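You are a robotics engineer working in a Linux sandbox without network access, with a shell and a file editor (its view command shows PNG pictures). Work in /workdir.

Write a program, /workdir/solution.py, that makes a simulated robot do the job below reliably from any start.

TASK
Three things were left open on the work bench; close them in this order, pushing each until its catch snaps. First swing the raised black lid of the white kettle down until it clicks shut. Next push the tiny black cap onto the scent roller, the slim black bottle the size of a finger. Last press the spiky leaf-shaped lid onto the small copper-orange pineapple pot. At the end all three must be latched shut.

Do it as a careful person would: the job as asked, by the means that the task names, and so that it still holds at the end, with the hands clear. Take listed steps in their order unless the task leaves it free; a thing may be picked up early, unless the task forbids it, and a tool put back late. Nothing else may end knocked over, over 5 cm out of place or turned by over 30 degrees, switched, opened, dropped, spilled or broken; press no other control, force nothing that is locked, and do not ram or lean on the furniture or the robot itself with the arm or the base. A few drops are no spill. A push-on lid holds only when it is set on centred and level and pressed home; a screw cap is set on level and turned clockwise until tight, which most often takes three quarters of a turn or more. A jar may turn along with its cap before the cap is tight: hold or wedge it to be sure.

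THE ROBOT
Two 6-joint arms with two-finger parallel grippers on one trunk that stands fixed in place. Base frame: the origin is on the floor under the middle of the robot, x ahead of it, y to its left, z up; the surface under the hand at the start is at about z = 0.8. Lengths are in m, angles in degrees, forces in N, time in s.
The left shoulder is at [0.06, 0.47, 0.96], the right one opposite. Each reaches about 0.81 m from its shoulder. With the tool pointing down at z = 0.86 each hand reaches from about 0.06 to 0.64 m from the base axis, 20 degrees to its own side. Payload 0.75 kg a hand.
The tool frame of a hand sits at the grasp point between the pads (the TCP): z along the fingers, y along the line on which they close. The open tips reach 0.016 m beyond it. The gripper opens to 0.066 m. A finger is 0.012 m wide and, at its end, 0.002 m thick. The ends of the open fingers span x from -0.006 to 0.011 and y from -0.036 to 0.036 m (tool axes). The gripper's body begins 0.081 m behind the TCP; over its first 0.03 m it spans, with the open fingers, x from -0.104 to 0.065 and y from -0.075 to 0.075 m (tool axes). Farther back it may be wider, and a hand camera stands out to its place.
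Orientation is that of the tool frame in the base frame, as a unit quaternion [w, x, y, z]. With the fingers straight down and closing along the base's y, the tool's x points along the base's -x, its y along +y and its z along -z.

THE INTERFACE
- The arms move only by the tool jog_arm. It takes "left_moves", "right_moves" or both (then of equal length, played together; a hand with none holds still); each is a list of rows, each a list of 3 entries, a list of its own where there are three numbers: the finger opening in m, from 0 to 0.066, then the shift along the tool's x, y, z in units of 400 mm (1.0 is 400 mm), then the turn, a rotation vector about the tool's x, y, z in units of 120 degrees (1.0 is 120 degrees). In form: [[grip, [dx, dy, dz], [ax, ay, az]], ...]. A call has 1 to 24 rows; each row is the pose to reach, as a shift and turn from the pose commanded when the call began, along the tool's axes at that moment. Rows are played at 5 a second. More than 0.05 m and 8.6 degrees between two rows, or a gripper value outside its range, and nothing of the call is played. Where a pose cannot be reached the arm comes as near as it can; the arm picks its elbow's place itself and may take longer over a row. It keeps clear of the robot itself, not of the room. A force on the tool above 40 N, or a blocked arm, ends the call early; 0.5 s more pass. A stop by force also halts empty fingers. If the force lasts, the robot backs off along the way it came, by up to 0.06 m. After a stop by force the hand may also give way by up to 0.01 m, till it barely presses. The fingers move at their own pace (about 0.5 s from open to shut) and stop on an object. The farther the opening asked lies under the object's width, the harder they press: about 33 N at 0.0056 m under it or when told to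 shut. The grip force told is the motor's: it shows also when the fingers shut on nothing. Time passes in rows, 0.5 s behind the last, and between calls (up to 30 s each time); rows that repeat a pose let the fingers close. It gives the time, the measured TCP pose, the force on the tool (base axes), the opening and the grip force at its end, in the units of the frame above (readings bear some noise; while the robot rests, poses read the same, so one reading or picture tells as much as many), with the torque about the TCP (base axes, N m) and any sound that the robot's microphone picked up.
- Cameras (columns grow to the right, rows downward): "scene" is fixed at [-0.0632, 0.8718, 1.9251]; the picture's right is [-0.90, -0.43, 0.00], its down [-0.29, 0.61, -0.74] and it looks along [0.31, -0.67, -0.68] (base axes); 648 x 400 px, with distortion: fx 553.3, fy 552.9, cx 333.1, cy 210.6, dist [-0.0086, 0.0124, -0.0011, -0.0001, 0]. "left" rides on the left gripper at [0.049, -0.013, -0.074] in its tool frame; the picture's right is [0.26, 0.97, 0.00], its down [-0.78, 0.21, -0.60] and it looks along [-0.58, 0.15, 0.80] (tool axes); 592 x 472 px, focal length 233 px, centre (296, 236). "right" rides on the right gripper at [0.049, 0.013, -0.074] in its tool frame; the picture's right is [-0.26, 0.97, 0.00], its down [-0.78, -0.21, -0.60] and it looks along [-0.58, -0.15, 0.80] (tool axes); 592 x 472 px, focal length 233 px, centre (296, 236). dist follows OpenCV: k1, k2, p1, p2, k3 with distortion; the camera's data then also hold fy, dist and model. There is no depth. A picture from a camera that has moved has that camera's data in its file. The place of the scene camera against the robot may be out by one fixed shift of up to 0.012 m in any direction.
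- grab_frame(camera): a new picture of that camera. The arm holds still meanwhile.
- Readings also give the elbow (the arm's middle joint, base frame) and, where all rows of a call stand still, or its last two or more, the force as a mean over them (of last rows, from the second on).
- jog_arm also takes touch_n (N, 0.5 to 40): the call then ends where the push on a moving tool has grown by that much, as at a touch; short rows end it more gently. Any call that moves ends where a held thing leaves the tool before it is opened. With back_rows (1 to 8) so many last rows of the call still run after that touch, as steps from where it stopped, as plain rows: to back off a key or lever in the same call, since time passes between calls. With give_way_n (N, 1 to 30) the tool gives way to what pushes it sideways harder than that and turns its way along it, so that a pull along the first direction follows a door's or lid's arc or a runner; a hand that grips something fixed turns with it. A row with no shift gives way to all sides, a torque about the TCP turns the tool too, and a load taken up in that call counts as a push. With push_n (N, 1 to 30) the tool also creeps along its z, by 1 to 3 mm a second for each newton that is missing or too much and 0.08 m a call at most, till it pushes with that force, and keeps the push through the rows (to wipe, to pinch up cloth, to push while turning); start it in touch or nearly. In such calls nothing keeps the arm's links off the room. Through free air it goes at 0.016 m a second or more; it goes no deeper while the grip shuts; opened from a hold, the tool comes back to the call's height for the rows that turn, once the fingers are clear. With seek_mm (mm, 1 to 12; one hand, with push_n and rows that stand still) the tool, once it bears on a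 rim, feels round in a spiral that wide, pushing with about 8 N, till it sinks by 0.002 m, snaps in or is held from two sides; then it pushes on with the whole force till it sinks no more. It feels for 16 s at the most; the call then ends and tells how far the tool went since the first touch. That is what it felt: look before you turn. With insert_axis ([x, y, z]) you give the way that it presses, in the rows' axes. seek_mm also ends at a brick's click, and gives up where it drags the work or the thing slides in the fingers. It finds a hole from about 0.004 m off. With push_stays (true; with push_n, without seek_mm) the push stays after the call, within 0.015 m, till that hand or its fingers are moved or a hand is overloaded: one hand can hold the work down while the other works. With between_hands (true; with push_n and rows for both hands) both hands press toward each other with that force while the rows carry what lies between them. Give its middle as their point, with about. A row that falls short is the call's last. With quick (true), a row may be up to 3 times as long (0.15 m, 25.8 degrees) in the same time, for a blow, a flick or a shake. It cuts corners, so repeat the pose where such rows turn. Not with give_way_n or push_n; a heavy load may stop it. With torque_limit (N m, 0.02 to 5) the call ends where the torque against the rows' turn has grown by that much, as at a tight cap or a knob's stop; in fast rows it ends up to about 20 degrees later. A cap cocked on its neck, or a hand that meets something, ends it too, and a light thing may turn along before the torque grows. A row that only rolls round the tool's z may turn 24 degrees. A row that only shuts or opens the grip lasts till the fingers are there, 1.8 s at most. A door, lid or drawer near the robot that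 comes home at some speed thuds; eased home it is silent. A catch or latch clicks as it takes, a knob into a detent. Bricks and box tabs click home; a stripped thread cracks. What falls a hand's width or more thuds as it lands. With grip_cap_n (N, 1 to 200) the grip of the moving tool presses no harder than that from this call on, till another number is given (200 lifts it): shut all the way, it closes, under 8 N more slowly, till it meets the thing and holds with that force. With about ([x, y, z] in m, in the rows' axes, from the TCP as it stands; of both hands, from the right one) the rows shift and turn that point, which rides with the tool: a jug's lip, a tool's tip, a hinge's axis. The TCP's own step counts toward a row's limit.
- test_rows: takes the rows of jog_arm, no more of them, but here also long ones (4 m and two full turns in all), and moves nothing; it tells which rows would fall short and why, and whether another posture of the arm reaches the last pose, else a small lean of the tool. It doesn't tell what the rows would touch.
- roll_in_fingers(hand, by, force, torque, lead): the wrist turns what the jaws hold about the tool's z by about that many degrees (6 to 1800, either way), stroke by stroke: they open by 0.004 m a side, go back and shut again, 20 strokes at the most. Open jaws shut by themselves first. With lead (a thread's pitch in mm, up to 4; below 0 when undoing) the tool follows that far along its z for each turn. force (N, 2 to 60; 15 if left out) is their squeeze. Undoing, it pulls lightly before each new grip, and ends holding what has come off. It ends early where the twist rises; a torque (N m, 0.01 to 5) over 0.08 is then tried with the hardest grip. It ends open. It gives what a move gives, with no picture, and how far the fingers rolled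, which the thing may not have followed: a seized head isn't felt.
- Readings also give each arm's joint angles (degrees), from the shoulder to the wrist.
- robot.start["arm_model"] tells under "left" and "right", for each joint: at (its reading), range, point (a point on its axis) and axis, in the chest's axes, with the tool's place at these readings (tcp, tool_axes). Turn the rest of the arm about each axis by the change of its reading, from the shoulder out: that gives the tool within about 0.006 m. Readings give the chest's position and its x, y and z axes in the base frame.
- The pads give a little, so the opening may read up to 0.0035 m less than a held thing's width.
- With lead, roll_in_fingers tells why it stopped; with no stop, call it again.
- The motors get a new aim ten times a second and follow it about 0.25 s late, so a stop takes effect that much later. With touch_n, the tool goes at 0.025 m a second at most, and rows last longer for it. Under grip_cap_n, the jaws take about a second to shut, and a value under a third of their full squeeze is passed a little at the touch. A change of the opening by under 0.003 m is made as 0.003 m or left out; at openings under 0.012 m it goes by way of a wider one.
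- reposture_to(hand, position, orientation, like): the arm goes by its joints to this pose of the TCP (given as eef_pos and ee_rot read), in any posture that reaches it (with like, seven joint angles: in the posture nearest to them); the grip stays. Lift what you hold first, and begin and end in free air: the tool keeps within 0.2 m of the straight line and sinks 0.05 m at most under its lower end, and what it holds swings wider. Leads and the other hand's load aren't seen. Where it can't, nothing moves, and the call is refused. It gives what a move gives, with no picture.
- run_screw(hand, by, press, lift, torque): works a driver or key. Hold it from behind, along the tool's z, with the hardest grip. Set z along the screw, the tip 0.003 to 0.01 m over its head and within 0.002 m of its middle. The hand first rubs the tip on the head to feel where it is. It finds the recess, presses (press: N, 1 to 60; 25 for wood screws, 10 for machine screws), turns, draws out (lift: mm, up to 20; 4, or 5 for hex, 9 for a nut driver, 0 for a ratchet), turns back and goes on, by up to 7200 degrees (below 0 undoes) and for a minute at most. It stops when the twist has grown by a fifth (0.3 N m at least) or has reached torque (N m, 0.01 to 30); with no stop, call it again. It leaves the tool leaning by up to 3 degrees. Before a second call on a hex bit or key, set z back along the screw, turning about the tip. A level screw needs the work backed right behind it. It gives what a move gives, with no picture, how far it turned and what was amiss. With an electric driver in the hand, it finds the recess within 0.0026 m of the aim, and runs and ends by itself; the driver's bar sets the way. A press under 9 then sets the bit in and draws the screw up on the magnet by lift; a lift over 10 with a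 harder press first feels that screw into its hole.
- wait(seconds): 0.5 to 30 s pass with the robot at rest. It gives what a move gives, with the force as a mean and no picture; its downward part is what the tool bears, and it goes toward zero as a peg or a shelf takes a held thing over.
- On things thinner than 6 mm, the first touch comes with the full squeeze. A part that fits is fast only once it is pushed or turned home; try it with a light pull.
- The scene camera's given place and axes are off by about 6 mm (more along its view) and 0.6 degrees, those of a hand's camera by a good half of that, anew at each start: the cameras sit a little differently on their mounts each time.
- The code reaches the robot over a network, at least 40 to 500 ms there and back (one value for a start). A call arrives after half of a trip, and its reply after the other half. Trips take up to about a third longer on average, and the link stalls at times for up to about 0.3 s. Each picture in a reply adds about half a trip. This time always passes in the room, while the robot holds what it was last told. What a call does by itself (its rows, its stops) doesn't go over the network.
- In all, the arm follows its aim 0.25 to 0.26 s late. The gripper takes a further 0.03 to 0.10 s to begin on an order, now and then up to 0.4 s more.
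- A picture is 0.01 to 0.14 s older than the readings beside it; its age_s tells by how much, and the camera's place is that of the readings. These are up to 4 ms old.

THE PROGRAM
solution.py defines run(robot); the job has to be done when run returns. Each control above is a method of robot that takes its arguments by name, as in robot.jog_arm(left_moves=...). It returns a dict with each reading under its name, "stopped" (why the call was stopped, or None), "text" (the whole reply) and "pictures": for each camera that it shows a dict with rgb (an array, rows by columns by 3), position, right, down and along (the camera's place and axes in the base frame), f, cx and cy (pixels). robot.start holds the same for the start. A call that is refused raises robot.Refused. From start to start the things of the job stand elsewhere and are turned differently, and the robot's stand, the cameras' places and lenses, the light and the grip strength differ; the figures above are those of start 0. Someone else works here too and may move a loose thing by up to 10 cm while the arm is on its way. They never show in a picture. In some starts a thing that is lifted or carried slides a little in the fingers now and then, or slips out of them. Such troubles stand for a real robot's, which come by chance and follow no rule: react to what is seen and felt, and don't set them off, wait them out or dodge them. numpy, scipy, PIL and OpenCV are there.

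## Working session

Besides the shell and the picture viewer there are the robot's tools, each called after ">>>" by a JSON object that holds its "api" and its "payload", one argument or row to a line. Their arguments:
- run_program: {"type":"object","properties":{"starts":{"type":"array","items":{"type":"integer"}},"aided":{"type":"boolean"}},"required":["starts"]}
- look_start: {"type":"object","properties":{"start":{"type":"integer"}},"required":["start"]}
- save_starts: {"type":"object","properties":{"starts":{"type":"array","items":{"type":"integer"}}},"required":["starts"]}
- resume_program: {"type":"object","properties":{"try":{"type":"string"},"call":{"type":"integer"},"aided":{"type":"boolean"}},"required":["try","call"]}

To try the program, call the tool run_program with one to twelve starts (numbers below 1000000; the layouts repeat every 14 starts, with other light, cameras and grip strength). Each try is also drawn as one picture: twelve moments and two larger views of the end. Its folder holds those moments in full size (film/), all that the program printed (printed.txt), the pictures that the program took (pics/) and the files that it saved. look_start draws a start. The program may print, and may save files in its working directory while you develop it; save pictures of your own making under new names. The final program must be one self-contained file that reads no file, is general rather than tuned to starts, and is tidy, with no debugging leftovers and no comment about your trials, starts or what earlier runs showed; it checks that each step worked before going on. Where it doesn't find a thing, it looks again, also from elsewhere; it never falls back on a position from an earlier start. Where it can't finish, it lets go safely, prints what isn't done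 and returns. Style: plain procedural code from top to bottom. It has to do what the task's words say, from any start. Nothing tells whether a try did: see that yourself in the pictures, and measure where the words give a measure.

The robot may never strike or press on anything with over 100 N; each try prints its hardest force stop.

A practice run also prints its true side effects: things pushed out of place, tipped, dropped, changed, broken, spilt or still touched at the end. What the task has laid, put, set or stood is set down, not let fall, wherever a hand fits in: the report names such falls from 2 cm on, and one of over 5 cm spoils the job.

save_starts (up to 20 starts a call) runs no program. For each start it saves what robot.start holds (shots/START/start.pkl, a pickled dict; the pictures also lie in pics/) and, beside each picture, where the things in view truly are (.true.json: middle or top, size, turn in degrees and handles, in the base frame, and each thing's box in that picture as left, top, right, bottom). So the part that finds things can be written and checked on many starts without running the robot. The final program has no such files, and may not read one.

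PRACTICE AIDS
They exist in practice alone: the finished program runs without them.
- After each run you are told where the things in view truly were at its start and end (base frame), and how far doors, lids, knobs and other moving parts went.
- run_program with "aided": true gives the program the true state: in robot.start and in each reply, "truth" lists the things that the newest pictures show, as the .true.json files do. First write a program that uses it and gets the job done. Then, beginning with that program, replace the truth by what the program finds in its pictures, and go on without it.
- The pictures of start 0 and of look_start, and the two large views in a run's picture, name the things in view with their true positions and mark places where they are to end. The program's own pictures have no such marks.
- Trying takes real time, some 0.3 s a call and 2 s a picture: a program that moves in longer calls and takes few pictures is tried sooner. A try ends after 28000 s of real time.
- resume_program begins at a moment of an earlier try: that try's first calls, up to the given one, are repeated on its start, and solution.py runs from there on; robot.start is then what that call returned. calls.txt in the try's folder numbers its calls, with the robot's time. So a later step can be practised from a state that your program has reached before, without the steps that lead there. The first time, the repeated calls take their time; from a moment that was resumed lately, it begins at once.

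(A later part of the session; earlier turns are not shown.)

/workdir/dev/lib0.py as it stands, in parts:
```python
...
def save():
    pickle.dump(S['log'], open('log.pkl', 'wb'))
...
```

View /workdir/runs/027_start314160/film.png

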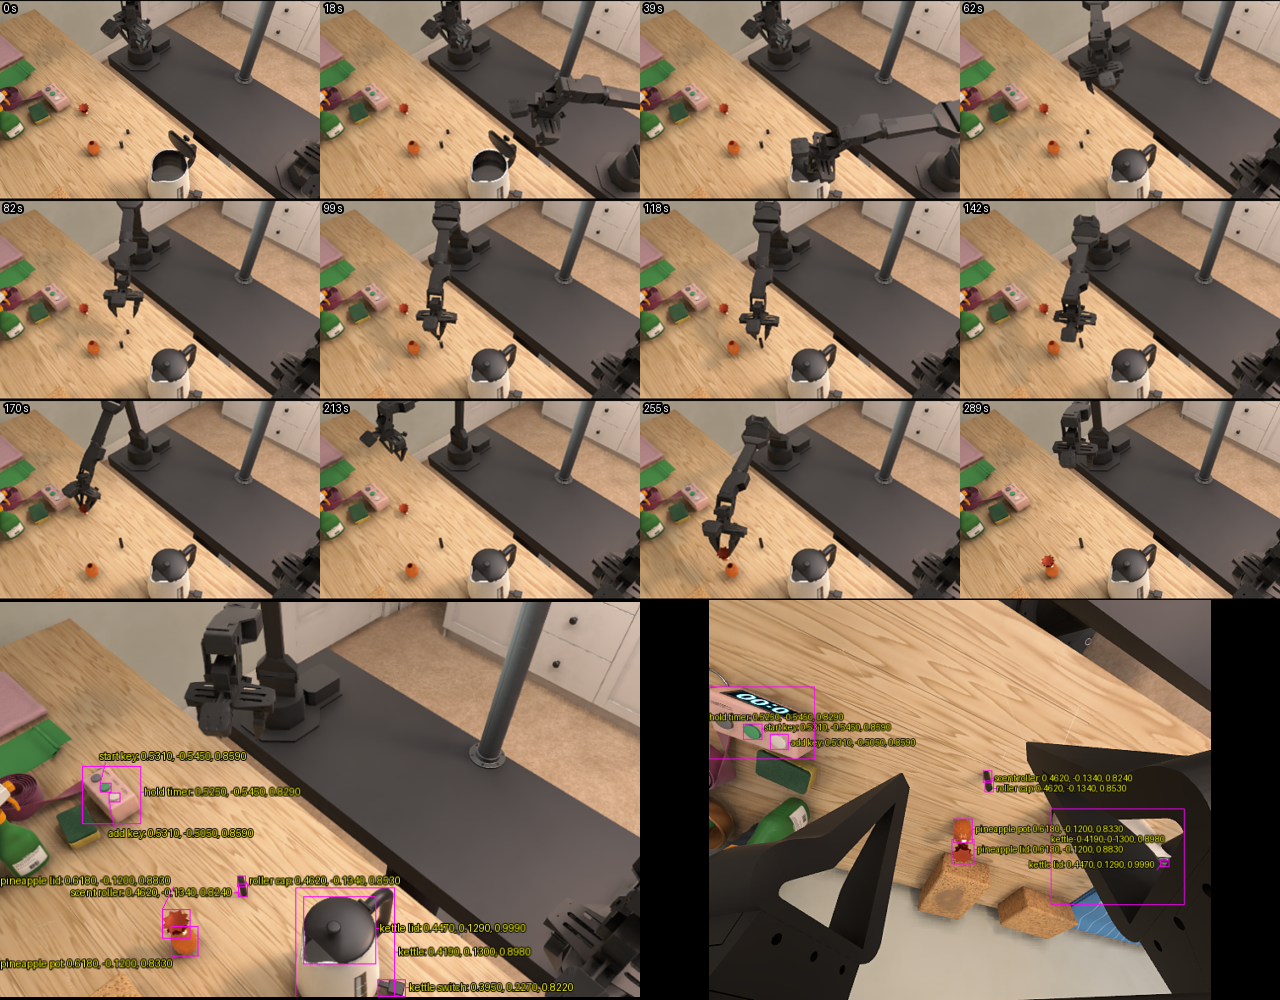

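>>> {"api": "run_program", "payload": {
  "starts": [314172,314173,314174,314175,314176,314177,314178,314179,314180,314181,314182,314183]
}}

```text
start 314172: the program ran to its end; ended at 209 s after 158 calls; force stops 0; side effects: none; picture: runs/028_start314172/film.png
truly, at the start (base frame, m): kettle lid middle [0.397, 0.129, 1.056], turned to 81.9 degrees (shut 0.0, open 82.0); scent roller middle [0.367, -0.145, 0.824], turned -144.0 degrees; pineapple pot middle [0.616, -0.361, 0.833], turned -178.0 degrees; roller cap middle [0.4, -0.17, 0.81], turned 0.0 degrees; pineapple lid middle [0.47, -0.39, 0.823], turned 0.0 degrees; kettle switch middle [0.395, 0.227, 0.822], turned to -0.0 degrees (shut 0.0, open 14.0)
truly, at the end (base frame, m): kettle lid middle [0.447, 0.129, 0.999], turned to -0.0 degrees (shut 0.0, open 82.0); scent roller middle [0.366, -0.145, 0.824], turned -144.0 degrees; pineapple pot middle [0.615, -0.361, 0.833], turned -178.0 degrees; roller cap middle [0.366, -0.145, 0.853], turned -64.0 degrees; pineapple lid middle [0.615, -0.361, 0.883], turned -2.0 degrees; kettle switch middle [0.395, 0.227, 0.822], turned to 0.0 degrees (shut 0.0, open 14.0); add key middle [0.531, -0.505, 0.859], slid to -0.0 (shut 0.0, open 0.002); kettle middle [0.419, 0.13, 0.898], turned -180.0 degrees; start key middle [0.531, -0.545, 0.859], slid to -0.0 (shut 0.0, open 0.002); hold timer middle [0.525, -0.545, 0.829], turned -90.0 degrees
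truly, parts that move: kettle lid turns from 0 (shut) to 82 (open) degrees: 81.9 at the start, -0 to 81.9 on the way, -0 at the end; kettle switch turns from 0 (shut) to 14 (open) degrees: -0 at the start, -0 to -0 on the way, 0 at the end; add key slides from 0 (shut) to 2 (open) mm: -0 at the start, -0 to -0 on the way, -0 at the end; start key slides from 0 (shut) to 2 (open) mm: -0 at the start, -0 to -0 on the way, -0 at the end; mat spray trigger turns from 0 (shut) to 20 (open) degrees: -0 at the start, -0 to -0 on the way, -0 at the end; clear key slides from 0 (shut) to 2 (open) mm: -0 at the start, -0 to -0 on the way, -0 at the end
Mishap: the lid is not between the fingers
All three are latched shut.

start 314173: the program ran to its end; ended at 173 s after 146 calls; force stops 0; side effects: none; picture: runs/028_start314173/film.png
truly, at the start (base frame, m): kettle lid middle [0.397, 0.129, 1.056], turned to 81.9 degrees (shut 0.0, open 82.0); scent roller middle [0.372, -0.107, 0.824], turned 99.0 degrees; pineapple pot middle [0.604, -0.221, 0.833], turned 109.0 degrees; roller cap middle [0.4, -0.17, 0.81], turned 0.0 degrees; kettle switch middle [0.395, 0.227, 0.822], turned to -0.0 degrees (shut 0.0, open 14.0); pineapple lid middle [0.47, -0.39, 0.823], turned 0.0 degrees
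truly, at the end (base frame, m): kettle lid middle [0.447, 0.129, 0.999], turned to -0.0 degrees (shut 0.0, open 82.0); scent roller middle [0.372, -0.107, 0.824], turned 99.0 degrees; pineapple pot middle [0.603, -0.221, 0.833], turned 109.0 degrees; roller cap middle [0.372, -0.107, 0.853], turned 8.0 degrees; pineapple lid middle [0.603, -0.221, 0.883], turned 13.0 degrees; add key middle [0.531, -0.505, 0.859], slid to -0.0 (shut 0.0, open 0.002); kettle switch middle [0.395, 0.227, 0.822], turned to 0.0 degrees (shut 0.0, open 14.0); start key middle [0.531, -0.545, 0.859], slid to -0.0 (shut 0.0, open 0.002); kettle middle [0.419, 0.13, 0.898], turned -180.0 degrees; hold timer middle [0.525, -0.545, 0.829], turned -90.0 degrees
truly, parts that move: kettle lid turns from 0 (shut) to 82 (open) degrees: 81.9 at the start, -0 to 81.9 on the way, -0 at the end; kettle switch turns from 0 (shut) to 14 (open) degrees: -0 at the start, -0 to -0 on the way, 0 at the end; add key slides from 0 (shut) to 2 (open) mm: -0 at the start, -0 to -0 on the way, -0 at the end; start key slides from 0 (shut) to 2 (open) mm: -0 at the start, -0 to -0 on the way, -0 at the end; mat spray trigger turns from 0 (shut) to 20 (open) degrees: -0 at the start, -0 to -0 on the way, -0 at the end; clear key slides from 0 (shut) to 2 (open) mm: -0 at the start, -0 to -0 on the way, -0 at the end
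All three are latched shut.

start 314174: the program ran to its end; ended at 255 s after 198 calls; force stops 0; side effects: none; picture: runs/028_start314174/film.png
truly, at the start (base frame, m): kettle lid middle [0.397, 0.129, 1.056], turned to 81.9 degrees (shut 0.0, open 82.0); scent roller middle [0.463, -0.134, 0.824], turned -42.0 degrees; pineapple pot middle [0.556, -0.197, 0.833], turned 177.0 degrees; roller cap middle [0.4, -0.17, 0.81], turned 0.0 degrees; pineapple lid middle [0.47, -0.39, 0.823], turned 0.0 degrees; kettle switch middle [0.395, 0.227, 0.822], turned to -0.0 degrees (shut 0.0, open 14.0)
truly, at the end (base frame, m): kettle lid middle [0.447, 0.129, 0.999], turned to -0.0 degrees (shut 0.0, open 82.0); scent roller middle [0.463, -0.133, 0.824], turned -42.0 degrees; pineapple pot middle [0.622, -0.186, 0.833], turned -177.0 degrees; roller cap middle [0.463, -0.133, 0.853], turned -2.0 degrees; pineapple lid middle [0.622, -0.186, 0.883], turned 15.0 degrees; kettle switch middle [0.395, 0.227, 0.822], turned to 0.0 degrees (shut 0.0, open 14.0); add key middle [0.531, -0.505, 0.859], slid to -0.0 (shut 0.0, open 0.002); kettle middle [0.419, 0.13, 0.898], turned -180.0 degrees; start key middle [0.531, -0.545, 0.859], slid to -0.0 (shut 0.0, open 0.002)
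truly, parts that move: kettle lid turns from 0 (shut) to 82 (open) degrees: 81.9 at the start, -0 to 81.9 on the way, -0 at the end; kettle switch turns from 0 (shut) to 14 (open) degrees: -0 at the start, -0 to -0 on the way, 0 at the end; add key slides from 0 (shut) to 2 (open) mm: -0 at the start, -0 to -0 on the way, -0 at the end; start key slides from 0 (shut) to 2 (open) mm: -0 at the start, -0 to -0 on the way, -0 at the end; mat spray trigger turns from 0 (shut) to 20 (open) degrees: -0 at the start, -0 to -0 on the way, -0 at the end; clear key slides from 0 (shut) to 2 (open) mm: -0 at the start, -0 to -0 on the way, -0 at the end
All three are latched shut.

start 314175: the program ran to its end; ended at 213 s after 144 calls; force stops 0; side effects: none; picture: runs/028_start314175/film.png
truly, at the start (base frame, m): kettle lid middle [0.397, 0.129, 1.056], turned to 81.9 degrees (shut 0.0, open 82.0); scent roller middle [0.431, -0.202, 0.824], turned 56.0 degrees; pineapple pot middle [0.595, -0.339, 0.833], turned -110.0 degrees; roller cap middle [0.4, -0.17, 0.81], turned 0.0 degrees; kettle switch middle [0.395, 0.227, 0.822], turned to -0.0 degrees (shut 0.0, open 14.0); pineapple lid middle [0.47, -0.39, 0.823], turned 0.0 degrees
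truly, at the end (base frame, m): kettle lid middle [0.447, 0.13, 0.999], turned to -0.0 degrees (shut 0.0, open 82.0); scent roller middle [0.431, -0.202, 0.824], turned 56.0 degrees; pineapple pot middle [0.64, -0.262, 0.833], turned -108.0 degrees; roller cap middle [0.431, -0.202, 0.853], turned 44.0 degrees; pineapple lid middle [0.64, -0.262, 0.883], turned 7.0 degrees; kettle switch middle [0.394, 0.227, 0.822], turned to 0.0 degrees (shut 0.0, open 14.0); add key middle [0.531, -0.505, 0.859], slid to -0.0 (shut 0.0, open 0.002); kettle middle [0.419, 0.13, 0.898], turned -180.0 degrees; start key middle [0.531, -0.545, 0.859], slid to -0.0 (shut 0.0, open 0.002)
truly, parts that move: kettle lid turns from 0 (shut) to 82 (open) degrees: 81.9 at the start, -0 to 81.9 on the way, -0 at the end; kettle switch turns from 0 (shut) to 14 (open) degrees: -0 at the start, -0 to -0 on the way, 0 at the end; add key slides from 0 (shut) to 2 (open) mm: -0 at the start, -0 to -0 on the way, -0 at the end; start key slides from 0 (shut) to 2 (open) mm: -0 at the start, -0 to -0 on the way, -0 at the end; clear key slides from 0 (shut) to 2 (open) mm: -0 at the start, -0 to -0 on the way, -0 at the end; mat spray trigger turns from 0 (shut) to 20 (open) degrees: -0 at the start, -0 to -0 on the way, -0 at the end
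All three are latched shut.

start 314176: the program ran to its end; ended at 209 s after 177 calls; force stops 0; side effects: none; picture: runs/028_start314176/film.png
truly, at the start (base frame, m): kettle lid middle [0.397, 0.129, 1.056], turned to 81.9 degrees (shut 0.0, open 82.0); scent roller middle [0.341, -0.113, 0.824], turned 92.0 degrees; pineapple pot middle [0.564, -0.354, 0.833], turned 173.0 degrees; roller cap middle [0.4, -0.17, 0.81], turned 0.0 degrees; pineapple lid middle [0.47, -0.39, 0.823], turned 0.0 degrees; kettle switch middle [0.395, 0.227, 0.822], turned to -0.0 degrees (shut 0.0, open 14.0)
truly, at the end (base frame, m): kettle lid middle [0.447, 0.129, 0.999], turned to -0.0 degrees (shut 0.0, open 82.0); scent roller middle [0.34, -0.113, 0.824], turned 92.0 degrees; pineapple pot middle [0.53, -0.413, 0.833], turned 173.0 degrees; roller cap middle [0.34, -0.113, 0.853], turned 8.0 degrees; pineapple lid middle [0.47, -0.39, 0.823], turned 0.0 degrees; kettle switch middle [0.395, 0.227, 0.822], turned to 0.0 degrees (shut 0.0, open 14.0); add key middle [0.531, -0.505, 0.859], slid to -0.0 (shut 0.0, open 0.002); kettle middle [0.419, 0.13, 0.898], turned -180.0 degrees; start key middle [0.531, -0.545, 0.859], slid to -0.0 (shut 0.0, open 0.002)
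truly, parts that move: kettle lid turns from 0 (shut) to 82 (open) degrees: 81.9 at the start, -0 to 81.9 on the way, -0 at the end; kettle switch turns from 0 (shut) to 14 (open) degrees: -0 at the start, -0 to -0 on the way, 0 at the end; add key slides from 0 (shut) to 2 (open) mm: -0 at the start, -0 to -0 on the way, -0 at the end; start key slides from 0 (shut) to 2 (open) mm: -0 at the start, -0 to -0 on the way, -0 at the end; middle bench drawer slides from 0 (shut) to 360 (open) mm: 0 at the start, 0 to 0 on the way, 0 at the end; mat spray trigger turns from 0 (shut) to 20 (open) degrees: -0 at the start, -0 to -0 on the way, -0 at the end; clear key slides from 0 (shut) to 2 (open) mm: -0 at the start, -0 to -0 on the way, -0 at the end
Mishap: the lid cannot be made out from close by
Mishap: the lid cannot be made out from close by
Mishap: the lid cannot be made out from close by
Mishap: the lid cannot be made out from close by
Not latched shut: the pineapple pot

start 314177: the program ran to its end; ended at 179 s after 138 calls; force stops 0; side effects: none; picture: runs/028_start314177/film.png
truly, at the start (base frame, m): kettle lid middle [0.397, 0.129, 1.056], turned to 81.9 degrees (shut 0.0, open 82.0); scent roller middle [0.457, -0.239, 0.824], turned 79.0 degrees; pineapple pot middle [0.565, -0.34, 0.833], turned 0.0 degrees; roller cap middle [0.4, -0.17, 0.81], turned 0.0 degrees; pineapple lid middle [0.47, -0.39, 0.823], turned 0.0 degrees; kettle switch middle [0.395, 0.227, 0.822], turned to -0.0 degrees (shut 0.0, open 14.0)
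truly, at the end (base frame, m): kettle lid middle [0.447, 0.129, 0.999], turned to -0.0 degrees (shut 0.0, open 82.0); scent roller middle [0.455, -0.239, 0.824], turned 79.0 degrees; pineapple pot middle [0.564, -0.34, 0.833], turned 1.0 degrees; roller cap middle [0.455, -0.239, 0.853], turned -11.0 degrees; pineapple lid middle [0.564, -0.34, 0.883], turned 3.0 degrees; kettle switch middle [0.394, 0.227, 0.822], turned to 0.0 degrees (shut 0.0, open 14.0); add key middle [0.531, -0.505, 0.859], slid to -0.0 (shut 0.0, open 0.002); kettle middle [0.419, 0.13, 0.898], turned -180.0 degrees; start key middle [0.531, -0.545, 0.859], slid to -0.0 (shut 0.0, open 0.002)
truly, parts that move: kettle lid turns from 0 (shut) to 82 (open) degrees: 81.9 at the start, -0 to 81.9 on the way, -0 at the end; kettle switch turns from 0 (shut) to 14 (open) degrees: -0 at the start, -0 to -0 on the way, 0 at the end; add key slides from 0 (shut) to 2 (open) mm: -0 at the start, -0 to -0 on the way, -0 at the end; start key slides from 0 (shut) to 2 (open) mm: -0 at the start, -0 to -0 on the way, -0 at the end; mat spray trigger turns from 0 (shut) to 20 (open) degrees: -0 at the start, -0 to -0 on the way, -0 at the end; clear key slides from 0 (shut) to 2 (open) mm: -0 at the start, -0 to -0 on the way, -0 at the end
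All three are latched shut.

start 314178: the program ran to its end; ended at 159 s after 138 calls; force stops 0; side effects: none; picture: runs/028_start314178/film.png
truly, at the start (base frame, m): kettle lid middle [0.397, 0.129, 1.056], turned to 81.9 degrees (shut 0.0, open 82.0); scent roller middle [0.378, -0.141, 0.824], turned 139.0 degrees; pineapple pot middle [0.548, -0.314, 0.833], turned 55.0 degrees; roller cap middle [0.4, -0.17, 0.81], turned 0.0 degrees; pineapple lid middle [0.47, -0.39, 0.823], turned 0.0 degrees; kettle switch middle [0.395, 0.227, 0.822], turned to -0.0 degrees (shut 0.0, open 14.0); add key middle [0.531, -0.505, 0.859], slid to -0.0 (shut 0.0, open 0.002)
truly, at the end (base frame, m): kettle lid middle [0.447, 0.129, 0.999], turned to -0.0 degrees (shut 0.0, open 82.0); scent roller middle [0.378, -0.141, 0.824], turned 139.0 degrees; pineapple pot middle [0.569, -0.41, 0.833], turned 57.0 degrees; roller cap middle [0.378, -0.141, 0.853], turned -65.0 degrees; pineapple lid middle [0.569, -0.41, 0.883], turned -5.0 degrees; kettle switch middle [0.395, 0.227, 0.822], turned to 0.0 degrees (shut 0.0, open 14.0); add key middle [0.531, -0.505, 0.859], slid to -0.0 (shut 0.0, open 0.002); kettle middle [0.419, 0.13, 0.898], turned -180.0 degrees; start key middle [0.531, -0.545, 0.859], slid to -0.0 (shut 0.0, open 0.002)
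truly, parts that move: kettle lid turns from 0 (shut) to 82 (open) degrees: 81.9 at the start, -0 to 81.9 on the way, -0 at the end; kettle switch turns from 0 (shut) to 14 (open) degrees: -0 at the start, -0 to -0 on the way, 0 at the end; add key slides from 0 (shut) to 2 (open) mm: -0 at the start, -0 to -0 on the way, -0 at the end; start key slides from 0 (shut) to 2 (open) mm: -0 at the start, -0 to -0 on the way, -0 at the end; middle bench drawer slides from 0 (shut) to 360 (open) mm: 0 at the start, 0 to 0 on the way, 0 at the end; mat spray trigger turns from 0 (shut) to 20 (open) degrees: -0 at the start, -0 to -0 on the way, -0 at the end; clear key slides from 0 (shut) to 2 (open) mm: -0 at the start, -0 to -0 on the way, -0 at the end
All three are latched shut.

start 314179: the program ran to its end; ended at 225 s after 159 calls; force stops 0; side effects: none; picture: runs/028_start314179/film.png
truly, at the start (base frame, m): kettle lid middle [0.397, 0.129, 1.056], turned to 81.9 degrees (shut 0.0, open 82.0); scent roller middle [0.346, -0.065, 0.824], turned -116.0 degrees; pineapple pot middle [0.544, -0.363, 0.833], turned 29.0 degrees; roller cap middle [0.4, -0.17, 0.81], turned 0.0 degrees; pineapple lid middle [0.47, -0.39, 0.823], turned 0.0 degrees; kettle switch middle [0.395, 0.227, 0.822], turned to -0.0 degrees (shut 0.0, open 14.0)
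truly, at the end (base frame, m): kettle lid middle [0.447, 0.129, 0.999], turned to -0.0 degrees (shut 0.0, open 82.0); scent roller middle [0.346, -0.064, 0.824], turned -116.0 degrees; pineapple pot middle [0.544, -0.363, 0.833], turned 29.0 degrees; roller cap middle [0.346, -0.064, 0.853], turned 13.0 degrees; pineapple lid middle [0.544, -0.363, 0.883], turned 1.0 degrees; kettle switch middle [0.395, 0.227, 0.822], turned to 0.0 degrees (shut 0.0, open 14.0); add key middle [0.531, -0.505, 0.859], slid to -0.0 (shut 0.0, open 0.002); start key middle [0.531, -0.545, 0.859], slid to -0.0 (shut 0.0, open 0.002); kettle middle [0.419, 0.13, 0.898], turned -180.0 degrees; hold timer middle [0.525, -0.545, 0.829], turned -90.0 degrees
truly, parts that move: kettle lid turns from 0 (shut) to 82 (open) degrees: 81.9 at the start, -0 to 81.9 on the way, -0 at the end; kettle switch turns from 0 (shut) to 14 (open) degrees: -0 at the start, -0 to -0 on the way, 0 at the end; add key slides from 0 (shut) to 2 (open) mm: -0 at the start, -0 to -0 on the way, -0 at the end; start key slides from 0 (shut) to 2 (open) mm: -0 at the start, -0 to -0 on the way, -0 at the end; mat spray trigger turns from 0 (shut) to 20 (open) degrees: -0 at the start, -0 to -0 on the way, -0 at the end; clear key slides from 0 (shut) to 2 (open) mm: -0 at the start, -0 to -0 on the way, -0 at the end
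All three are latched shut.

start 314180: the program ran to its end; ended at 217 s after 138 calls; force stops 0; side effects: none; picture: runs/028_start314180/film.png
truly, at the start (base frame, m): kettle lid middle [0.397, 0.129, 1.056], turned to 81.9 degrees (shut 0.0, open 82.0); scent roller middle [0.404, -0.094, 0.824], turned -80.0 degrees; pineapple pot middle [0.54, -0.266, 0.833], turned -36.0 degrees; roller cap middle [0.4, -0.17, 0.81], turned 0.0 degrees; pineapple lid middle [0.47, -0.39, 0.823], turned 0.0 degrees; kettle switch middle [0.395, 0.227, 0.822], turned to -0.0 degrees (shut 0.0, open 14.0)
truly, at the end (base frame, m): kettle lid middle [0.447, 0.129, 0.999], turned to -0.0 degrees (shut 0.0, open 82.0); scent roller middle [0.404, -0.094, 0.824], turned -80.0 degrees; pineapple pot middle [0.539, -0.266, 0.833], turned -36.0 degrees; roller cap middle [0.404, -0.094, 0.853], turned 6.0 degrees; pineapple lid middle [0.539, -0.266, 0.883], turned 11.0 degrees; kettle switch middle [0.395, 0.227, 0.822], turned to 0.0 degrees (shut 0.0, open 14.0); add key middle [0.531, -0.505, 0.859], slid to -0.0 (shut 0.0, open 0.002); kettle middle [0.419, 0.13, 0.898], turned -180.0 degrees; start key middle [0.531, -0.545, 0.859], slid to -0.0 (shut 0.0, open 0.002)
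truly, parts that move: kettle lid turns from 0 (shut) to 82 (open) degrees: 81.9 at the start, -0 to 81.9 on the way, -0 at the end; kettle switch turns from 0 (shut) to 14 (open) degrees: -0 at the start, -0 to -0 on the way, 0 at the end; add key slides from 0 (shut) to 2 (open) mm: -0 at the start, -0 to -0 on the way, -0 at the end; start key slides from 0 (shut) to 2 (open) mm: -0 at the start, -0 to -0 on the way, -0 at the end; mat spray trigger turns from 0 (shut) to 20 (open) degrees: -0 at the start, -0 to -0 on the way, -0 at the end; clear key slides from 0 (shut) to 2 (open) mm: -0 at the start, -0 to -0 on the way, -0 at the end
All three are latched shut.

start 314181: the program ran to its end; ended at 203 s after 157 calls; force stops 0; side effects: none; picture: runs/028_start314181/film.png
truly, at the start (base frame, m): kettle lid middle [0.397, 0.079, 1.056], turned to 81.9 degrees (shut 0.0, open 82.0); scent roller middle [0.447, -0.278, 0.824], turned -179.0 degrees; pineapple pot middle [0.513, -0.29, 0.833], turned -40.0 degrees; roller cap middle [0.4, -0.22, 0.81], turned 0.0 degrees; pineapple lid middle [0.47, -0.44, 0.823], turned 0.0 degrees
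truly, at the end (base frame, m): kettle lid middle [0.447, 0.079, 0.999], turned to -0.0 degrees (shut 0.0, open 82.0); scent roller middle [0.447, -0.278, 0.824], turned -179.0 degrees; pineapple pot middle [0.591, -0.283, 0.833], turned -26.0 degrees; roller cap middle [0.447, -0.278, 0.853], turned -9.0 degrees; pineapple lid middle [0.591, -0.283, 0.883], turned 15.0 degrees; kettle middle [0.419, 0.08, 0.898], turned -180.0 degrees; kettle switch middle [0.395, 0.177, 0.822], turned to 0.0 degrees (shut 0.0, open 14.0); add key middle [0.531, -0.555, 0.859], slid to -0.0 (shut 0.0, open 0.002)
truly, parts that move: kettle lid turns from 0 (shut) to 82 (open) degrees: 81.9 at the start, -0 to 81.9 on the way, -0 at the end; kettle switch turns from 0 (shut) to 14 (open) degrees: -0 at the start, -0 to -0 on the way, 0 at the end; add key slides from 0 (shut) to 2 (open) mm: -0 at the start, -0 to -0 on the way, -0 at the end; start key slides from 0 (shut) to 2 (open) mm: -0 at the start, -0 to -0 on the way, -0 at the end; mat spray trigger turns from 0 (shut) to 20 (open) degrees: -0 at the start, -0 to -0 on the way, -0 at the end; clear key slides from 0 (shut) to 2 (open) mm: -0 at the start, -0 to -0 on the way, -0 at the end
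All three are latched shut.

start 314182: the program ran to its end; ended at 179 s after 142 calls; force stops 0; side effects: none; picture: runs/028_start314182/film.png
truly, at the start (base frame, m): kettle lid middle [0.397, 0.079, 1.056], turned to 81.9 degrees (shut 0.0, open 82.0); scent roller middle [0.482, -0.183, 0.824], turned -174.0 degrees; pineapple pot middle [0.506, -0.337, 0.833], turned 94.0 degrees; roller cap middle [0.4, -0.22, 0.81], turned 0.0 degrees
truly, at the end (base frame, m): kettle lid middle [0.447, 0.079, 0.999], turned to -0.0 degrees (shut 0.0, open 82.0); scent roller middle [0.482, -0.183, 0.824], turned -174.0 degrees; pineapple pot middle [0.505, -0.337, 0.833], turned 95.0 degrees; pineapple lid middle [0.505, -0.337, 0.883], turned 13.0 degrees; roller cap middle [0.482, -0.183, 0.853], turned -2.0 degrees; kettle middle [0.419, 0.08, 0.898], turned -180.0 degrees; kettle switch middle [0.394, 0.177, 0.822], turned to 0.0 degrees (shut 0.0, open 14.0)
truly, parts that move: kettle lid turns from 0 (shut) to 82 (open) degrees: 81.9 at the start, -0 to 81.9 on the way, -0 at the end; kettle switch turns from 0 (shut) to 14 (open) degrees: -0 at the start, -0 to -0 on the way, 0 at the end; add key slides from 0 (shut) to 2 (open) mm: -0 at the start, -0 to -0 on the way, -0 at the end; start key slides from 0 (shut) to 2 (open) mm: -0 at the start, -0 to -0 on the way, -0 at the end; mat spray trigger turns from 0 (shut) to 20 (open) degrees: -0 at the start, -0 to -0 on the way, -0 at the end; clear key slides from 0 (shut) to 2 (open) mm: -0 at the start, -0 to -0 on the way, -0 at the end
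All three are latched shut.

start 314183: the program ran to its end; ended at 203 s after 158 calls; force stops 0; side effects: none; picture: runs/028_start314183/film.png
truly, at the start (base frame, m): kettle lid middle [0.397, 0.129, 1.056], turned to 81.9 degrees (shut 0.0, open 82.0); scent roller middle [0.48, 0.018, 0.824], turned 26.0 degrees; pineapple pot middle [0.547, -0.218, 0.833], turned 26.0 degrees; roller cap middle [0.4, -0.17, 0.81], turned 0.0 degrees; kettle switch middle [0.395, 0.227, 0.822], turned to -0.0 degrees (shut 0.0, open 14.0); pineapple lid middle [0.47, -0.39, 0.823], turned 0.0 degrees
truly, at the end (base frame, m): kettle lid middle [0.447, 0.129, 0.999], turned to -0.0 degrees (shut 0.0, open 82.0); scent roller middle [0.48, 0.018, 0.824], turned 26.0 degrees; pineapple pot middle [0.57, -0.268, 0.833], turned 19.0 degrees; pineapple lid middle [0.57, -0.268, 0.883], turned 10.0 degrees; roller cap middle [0.48, 0.018, 0.853], turned 6.0 degrees; kettle switch middle [0.395, 0.227, 0.822], turned to 0.0 degrees (shut 0.0, open 14.0); add key middle [0.531, -0.505, 0.859], slid to -0.0 (shut 0.0, open 0.002); kettle middle [0.419, 0.13, 0.898], turned -180.0 degrees
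truly, parts that move: kettle lid turns from 0 (shut) to 82 (open) degrees: 81.9 at the start, -0 to 81.9 on the way, -0 at the end; kettle switch turns from 0 (shut) to 14 (open) degrees: -0 at the start, -0 to -0 on the way, 0 at the end; add key slides from 0 (shut) to 2 (open) mm: -0 at the start, -0 to -0 on the way, -0 at the end; start key slides from 0 (shut) to 2 (open) mm: -0 at the start, -0 to -0 on the way, -0 at the end; mat spray trigger turns from 0 (shut) to 20 (open) degrees: -0 at the start, -0 to -0 on the way, -0 at the end; clear key slides from 0 (shut) to 2 (open) mm: -0 at the start, -0 to -0 on the way, -0 at the end
All three are latched shut.
```

```bash
cd /workdir && ls runs/028_start314176 runs/028_start314176/pics | tail -80 | tr '\n' ' '; ls dev; cat dev/wrap.py; ls runs/028_start314172/pics | grep png | tail -22 | tr '\n' ' '
```

```text
089_right.json 089_right.png 092_right.json 092_right.png 112_right.json 112_right.png 114_right.json 114_right.png 117_right.json 117_right.png 119_right.json 119_right.png 121_right.json 121_right.png 124_right.json 124_right.png 126_right.json 126_right.png 128_right.json 128_right.png 131_right.json 131_right.png 133_right.json 133_right.png 135_right.json 135_right.png 140_right.json 140_right.png 142_right.json 142_right.png 145_right.json 145_right.png 147_right.json 147_right.png 149_right.json 149_right.png 151_right.json 151_right.png 154_right.json 154_right.png 156_right.json 156_right.png 158_right.json 158_right.png 163_right.json 163_right.png 165_right.json 165_right.png 167_right.json 167_right.png 169_right.json 169_right.png 172_right.json 172_right.png 174_right.json 174_right.png 176_right.json 176_right.png 178_right.json 178_right.png 181_right.json 181_right.png 185_right.json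 185_right.png 187_right.json 187_right.png 189_right.json 189_right.png 192_right.json 192_right.png 194_right.json 194_right.png 196_right.json 196_right.png 198_right.json 198_right.png 200_right.json 200_right.png 203_right.json 203_right.png a1.py
a10.py
a11.py
a12.py
a13.py
a2.py
a3.py
a4.py
a5.py
a6.py
a7.py
a8.py
a9.py
cache.py
cmdlog.py
e1.py
e10.py
e11.py
e12.py
e13.py
e14.py
e2.py
e3.py
e4.py
e5.py
e6.py
e7.py
e8.py
e9.py
ed.py
h1.py
h2.py
h3.py
held.py
hook.py
hook2.py
kin.py
lib0.py
load.py
rp.py
s2.sh
sheet.py
sum.sh
t1.py
t2.py
tp.sh
vis.py
wrap.py

# ---- development only
import pickle, time, io, contextlib, traceback
LOG = []
class Spy:
    def __init__(s, robot):
        s.r = robot; s.start = robot.start; s.Refused = robot.Refused; s.truth = {}; s.note('start', {}, robot.start)
    def note(s, name, kw, r):
        e = dict(r); e['pictures'] = {c: {k: v for k, v in p.items() if k != 'rgb'} for c, p in r.get('pictures', {}).items()}
        for t in r.get('truth', []):
            old = s.truth.get(t['name']); s.truth[t['name']] = t
            if old and t['name'] in ('scent roller', 'roller cap', 'pineapple pot', 'pineapple lid') and (old['centre'] != t['centre'] or old['tilt'] != t['tilt']):
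                print('      T', len(LOG), t['name'], t['centre'], t['tilt'])
        LOG.append((name, kw, e)); s.last = r
        odd = {k: v for k, v in r.items() if v and not k.startswith(('left_', 'right_', 'chest')) and k not in ('t', 'text', 'pictures', 'truth', 'taken', 'arm_model', 'stops so far') and 'allow' not in k}
        if odd: print('  !!', len(LOG) - 1, r.get('t'), odd)
    def __getattr__(s, name):
        def f(**kw):
            r = getattr(s.r, name)(**kw); s.note(name, kw, r); return r
        return f
def mm(v, d=1): return np.round(np.asarray(v) * 1000, d)
def dg(v): return np.round(np.degrees(v), 1)
_run = run
def run(robot):
    np.set_printoptions(precision=4, suppress=True, linewidth=200, legacy='1.25')
    out = io.StringIO()
    try:
        with contextlib.redirect_stdout(out): _run(Spy(robot))
    finally:
        pickle.dump(LOG, open('log.pkl', 'wb')); open('dev.txt', 'w').write(out.getvalue())
        print(out.getvalue().strip().split('\n')[-1][:150])
089_right.png 092_right.png 095_right.png 115_right.png 117_right.png 120_right.png 122_right.png 124_right.png 127_right.png 131_right.png 138_right.png 143_right.png 145_right.png 147_right.png 149_right.png 154_right.png 160_right.png 163_right.png 165_right.png 168_right.png 184_right.png 186_right.png 
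```

```bash
cd /workdir && cat dev/sheet.py; cat dev/rp.py | head -60; python - <<'E'
from PIL import Image
import numpy as np
ims=[Image.open(f'runs/028_start314176/pics/{n}_right.png') for n in ('119','121','124','126','128','131')]
W,H=ims[0].size
S=Image.new('RGB',(W*3,H*2))
for i,m in enumerate(ims): S.paste(m,(i%3*W,i//3*H))
S.save('v/f176.png')
ims=[Image.open(f'runs/028_start314172/pics/{n}_right.png') for n in ('124','127','131','138','154','160')]
S=Image.new('RGB',(W*3,H*2))
for i,m in enumerate(ims): S.paste(m,(i%3*W,i//3*H))
S.save('v/f172.png')
E
```

```text
import sys,pickle,cv2,numpy as np,glob
def sheet(ims,out,cols=3,scale=1.0,labels=None):
    L=[]
    for i,im in enumerate(ims):
        im=cv2.resize(im,None,fx=scale,fy=scale,interpolation=cv2.INTER_AREA if scale<1 else cv2.INTER_CUBIC)
        cv2.putText(im,str(labels[i] if labels else i),(4,16),0,0.55,(0,0,255),2); L.append(im)
    H=max(i.shape[0] for i in L); W=max(i.shape[1] for i in L)
    L=[cv2.copyMakeBorder(i,0,H-i.shape[0],0,W-i.shape[1],0) for i in L]
    while len(L)%cols: L.append(L[0]*0)
    cv2.imwrite(out,np.vstack([np.hstack(L[i:i+cols]) for i in range(0,len(L),cols)]))
if __name__=='__main__':
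    fs=sorted(sum([glob.glob(a) for a in sys.argv[4:]],[]))
    sheet([cv2.imread(f) for f in fs],sys.argv[1],int(sys.argv[2]),float(sys.argv[3]),[f.split('/')[-1][:-4] for f in fs])
import sys,glob,types,time; sys.path.insert(0,'/workdir/dev')
from load import load,rgb,sheet,plot,rundir,pickle
for f in sorted(glob.glob('/workdir/src/*.py')): exec(compile(open(f).read(),f,'exec'))
cv2.setNumThreads(1)
def replay(n,hand='right',learn=lambda i,k:True,upto=10**9):
    L=load(n); rb=types.SimpleNamespace(start=L[0][2]); arm=make_arm(rb,hand); V=[]
    for i,(name,kw,r) in enumerate(L[:upto]):
        if 't' in r: take_reply(arm,r)
        if name=='grab_frame' and hand in r['pictures']:
            p=r['pictures'][hand]; rb.grab_frame=lambda camera:{'pictures':{hand:dict(p,rgb=rgb(p))},'text':''}
            v=look(arm,learn(i,len(V))); v['i']=i; v['truth']={t['name']:t for t in r.get('truth',[])}; v['width']=arm['width']; v['force']=arm['force']; V.append(v)
    return arm,V
def crop(v,centre,half=50,zoom=4,marks=()):
    x,y=np.round(centre).astype(int); im=cv2.copyMakeBorder(v['rgb'][:,:,::-1],300,300,300,300,0)
    x=int(np.clip(x,-100,700));y=int(np.clip(y,-100,570))
    im=cv2.resize(im[y+300-half:y+300+half,x+300-half:x+300+half],None,fx=zoom,fy=zoom,interpolation=cv2.INTER_CUBIC)
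    for P,col in marks:
        for p in np.reshape(P,(-1,2)): cv2.circle(im,tuple(np.clip(np.round((p-[x-half,y-half]+0.5)*zoom-0.5),-9999,9999).astype(int).tolist()),1,col,-1)
    return im[::-1,::-1].copy()
def mm(v,d=1): return np.round(np.asarray(v)*1000,d)
def dg(v): return np.round(np.degrees(v),1)
np.set_printoptions(legacy='1.25')
```

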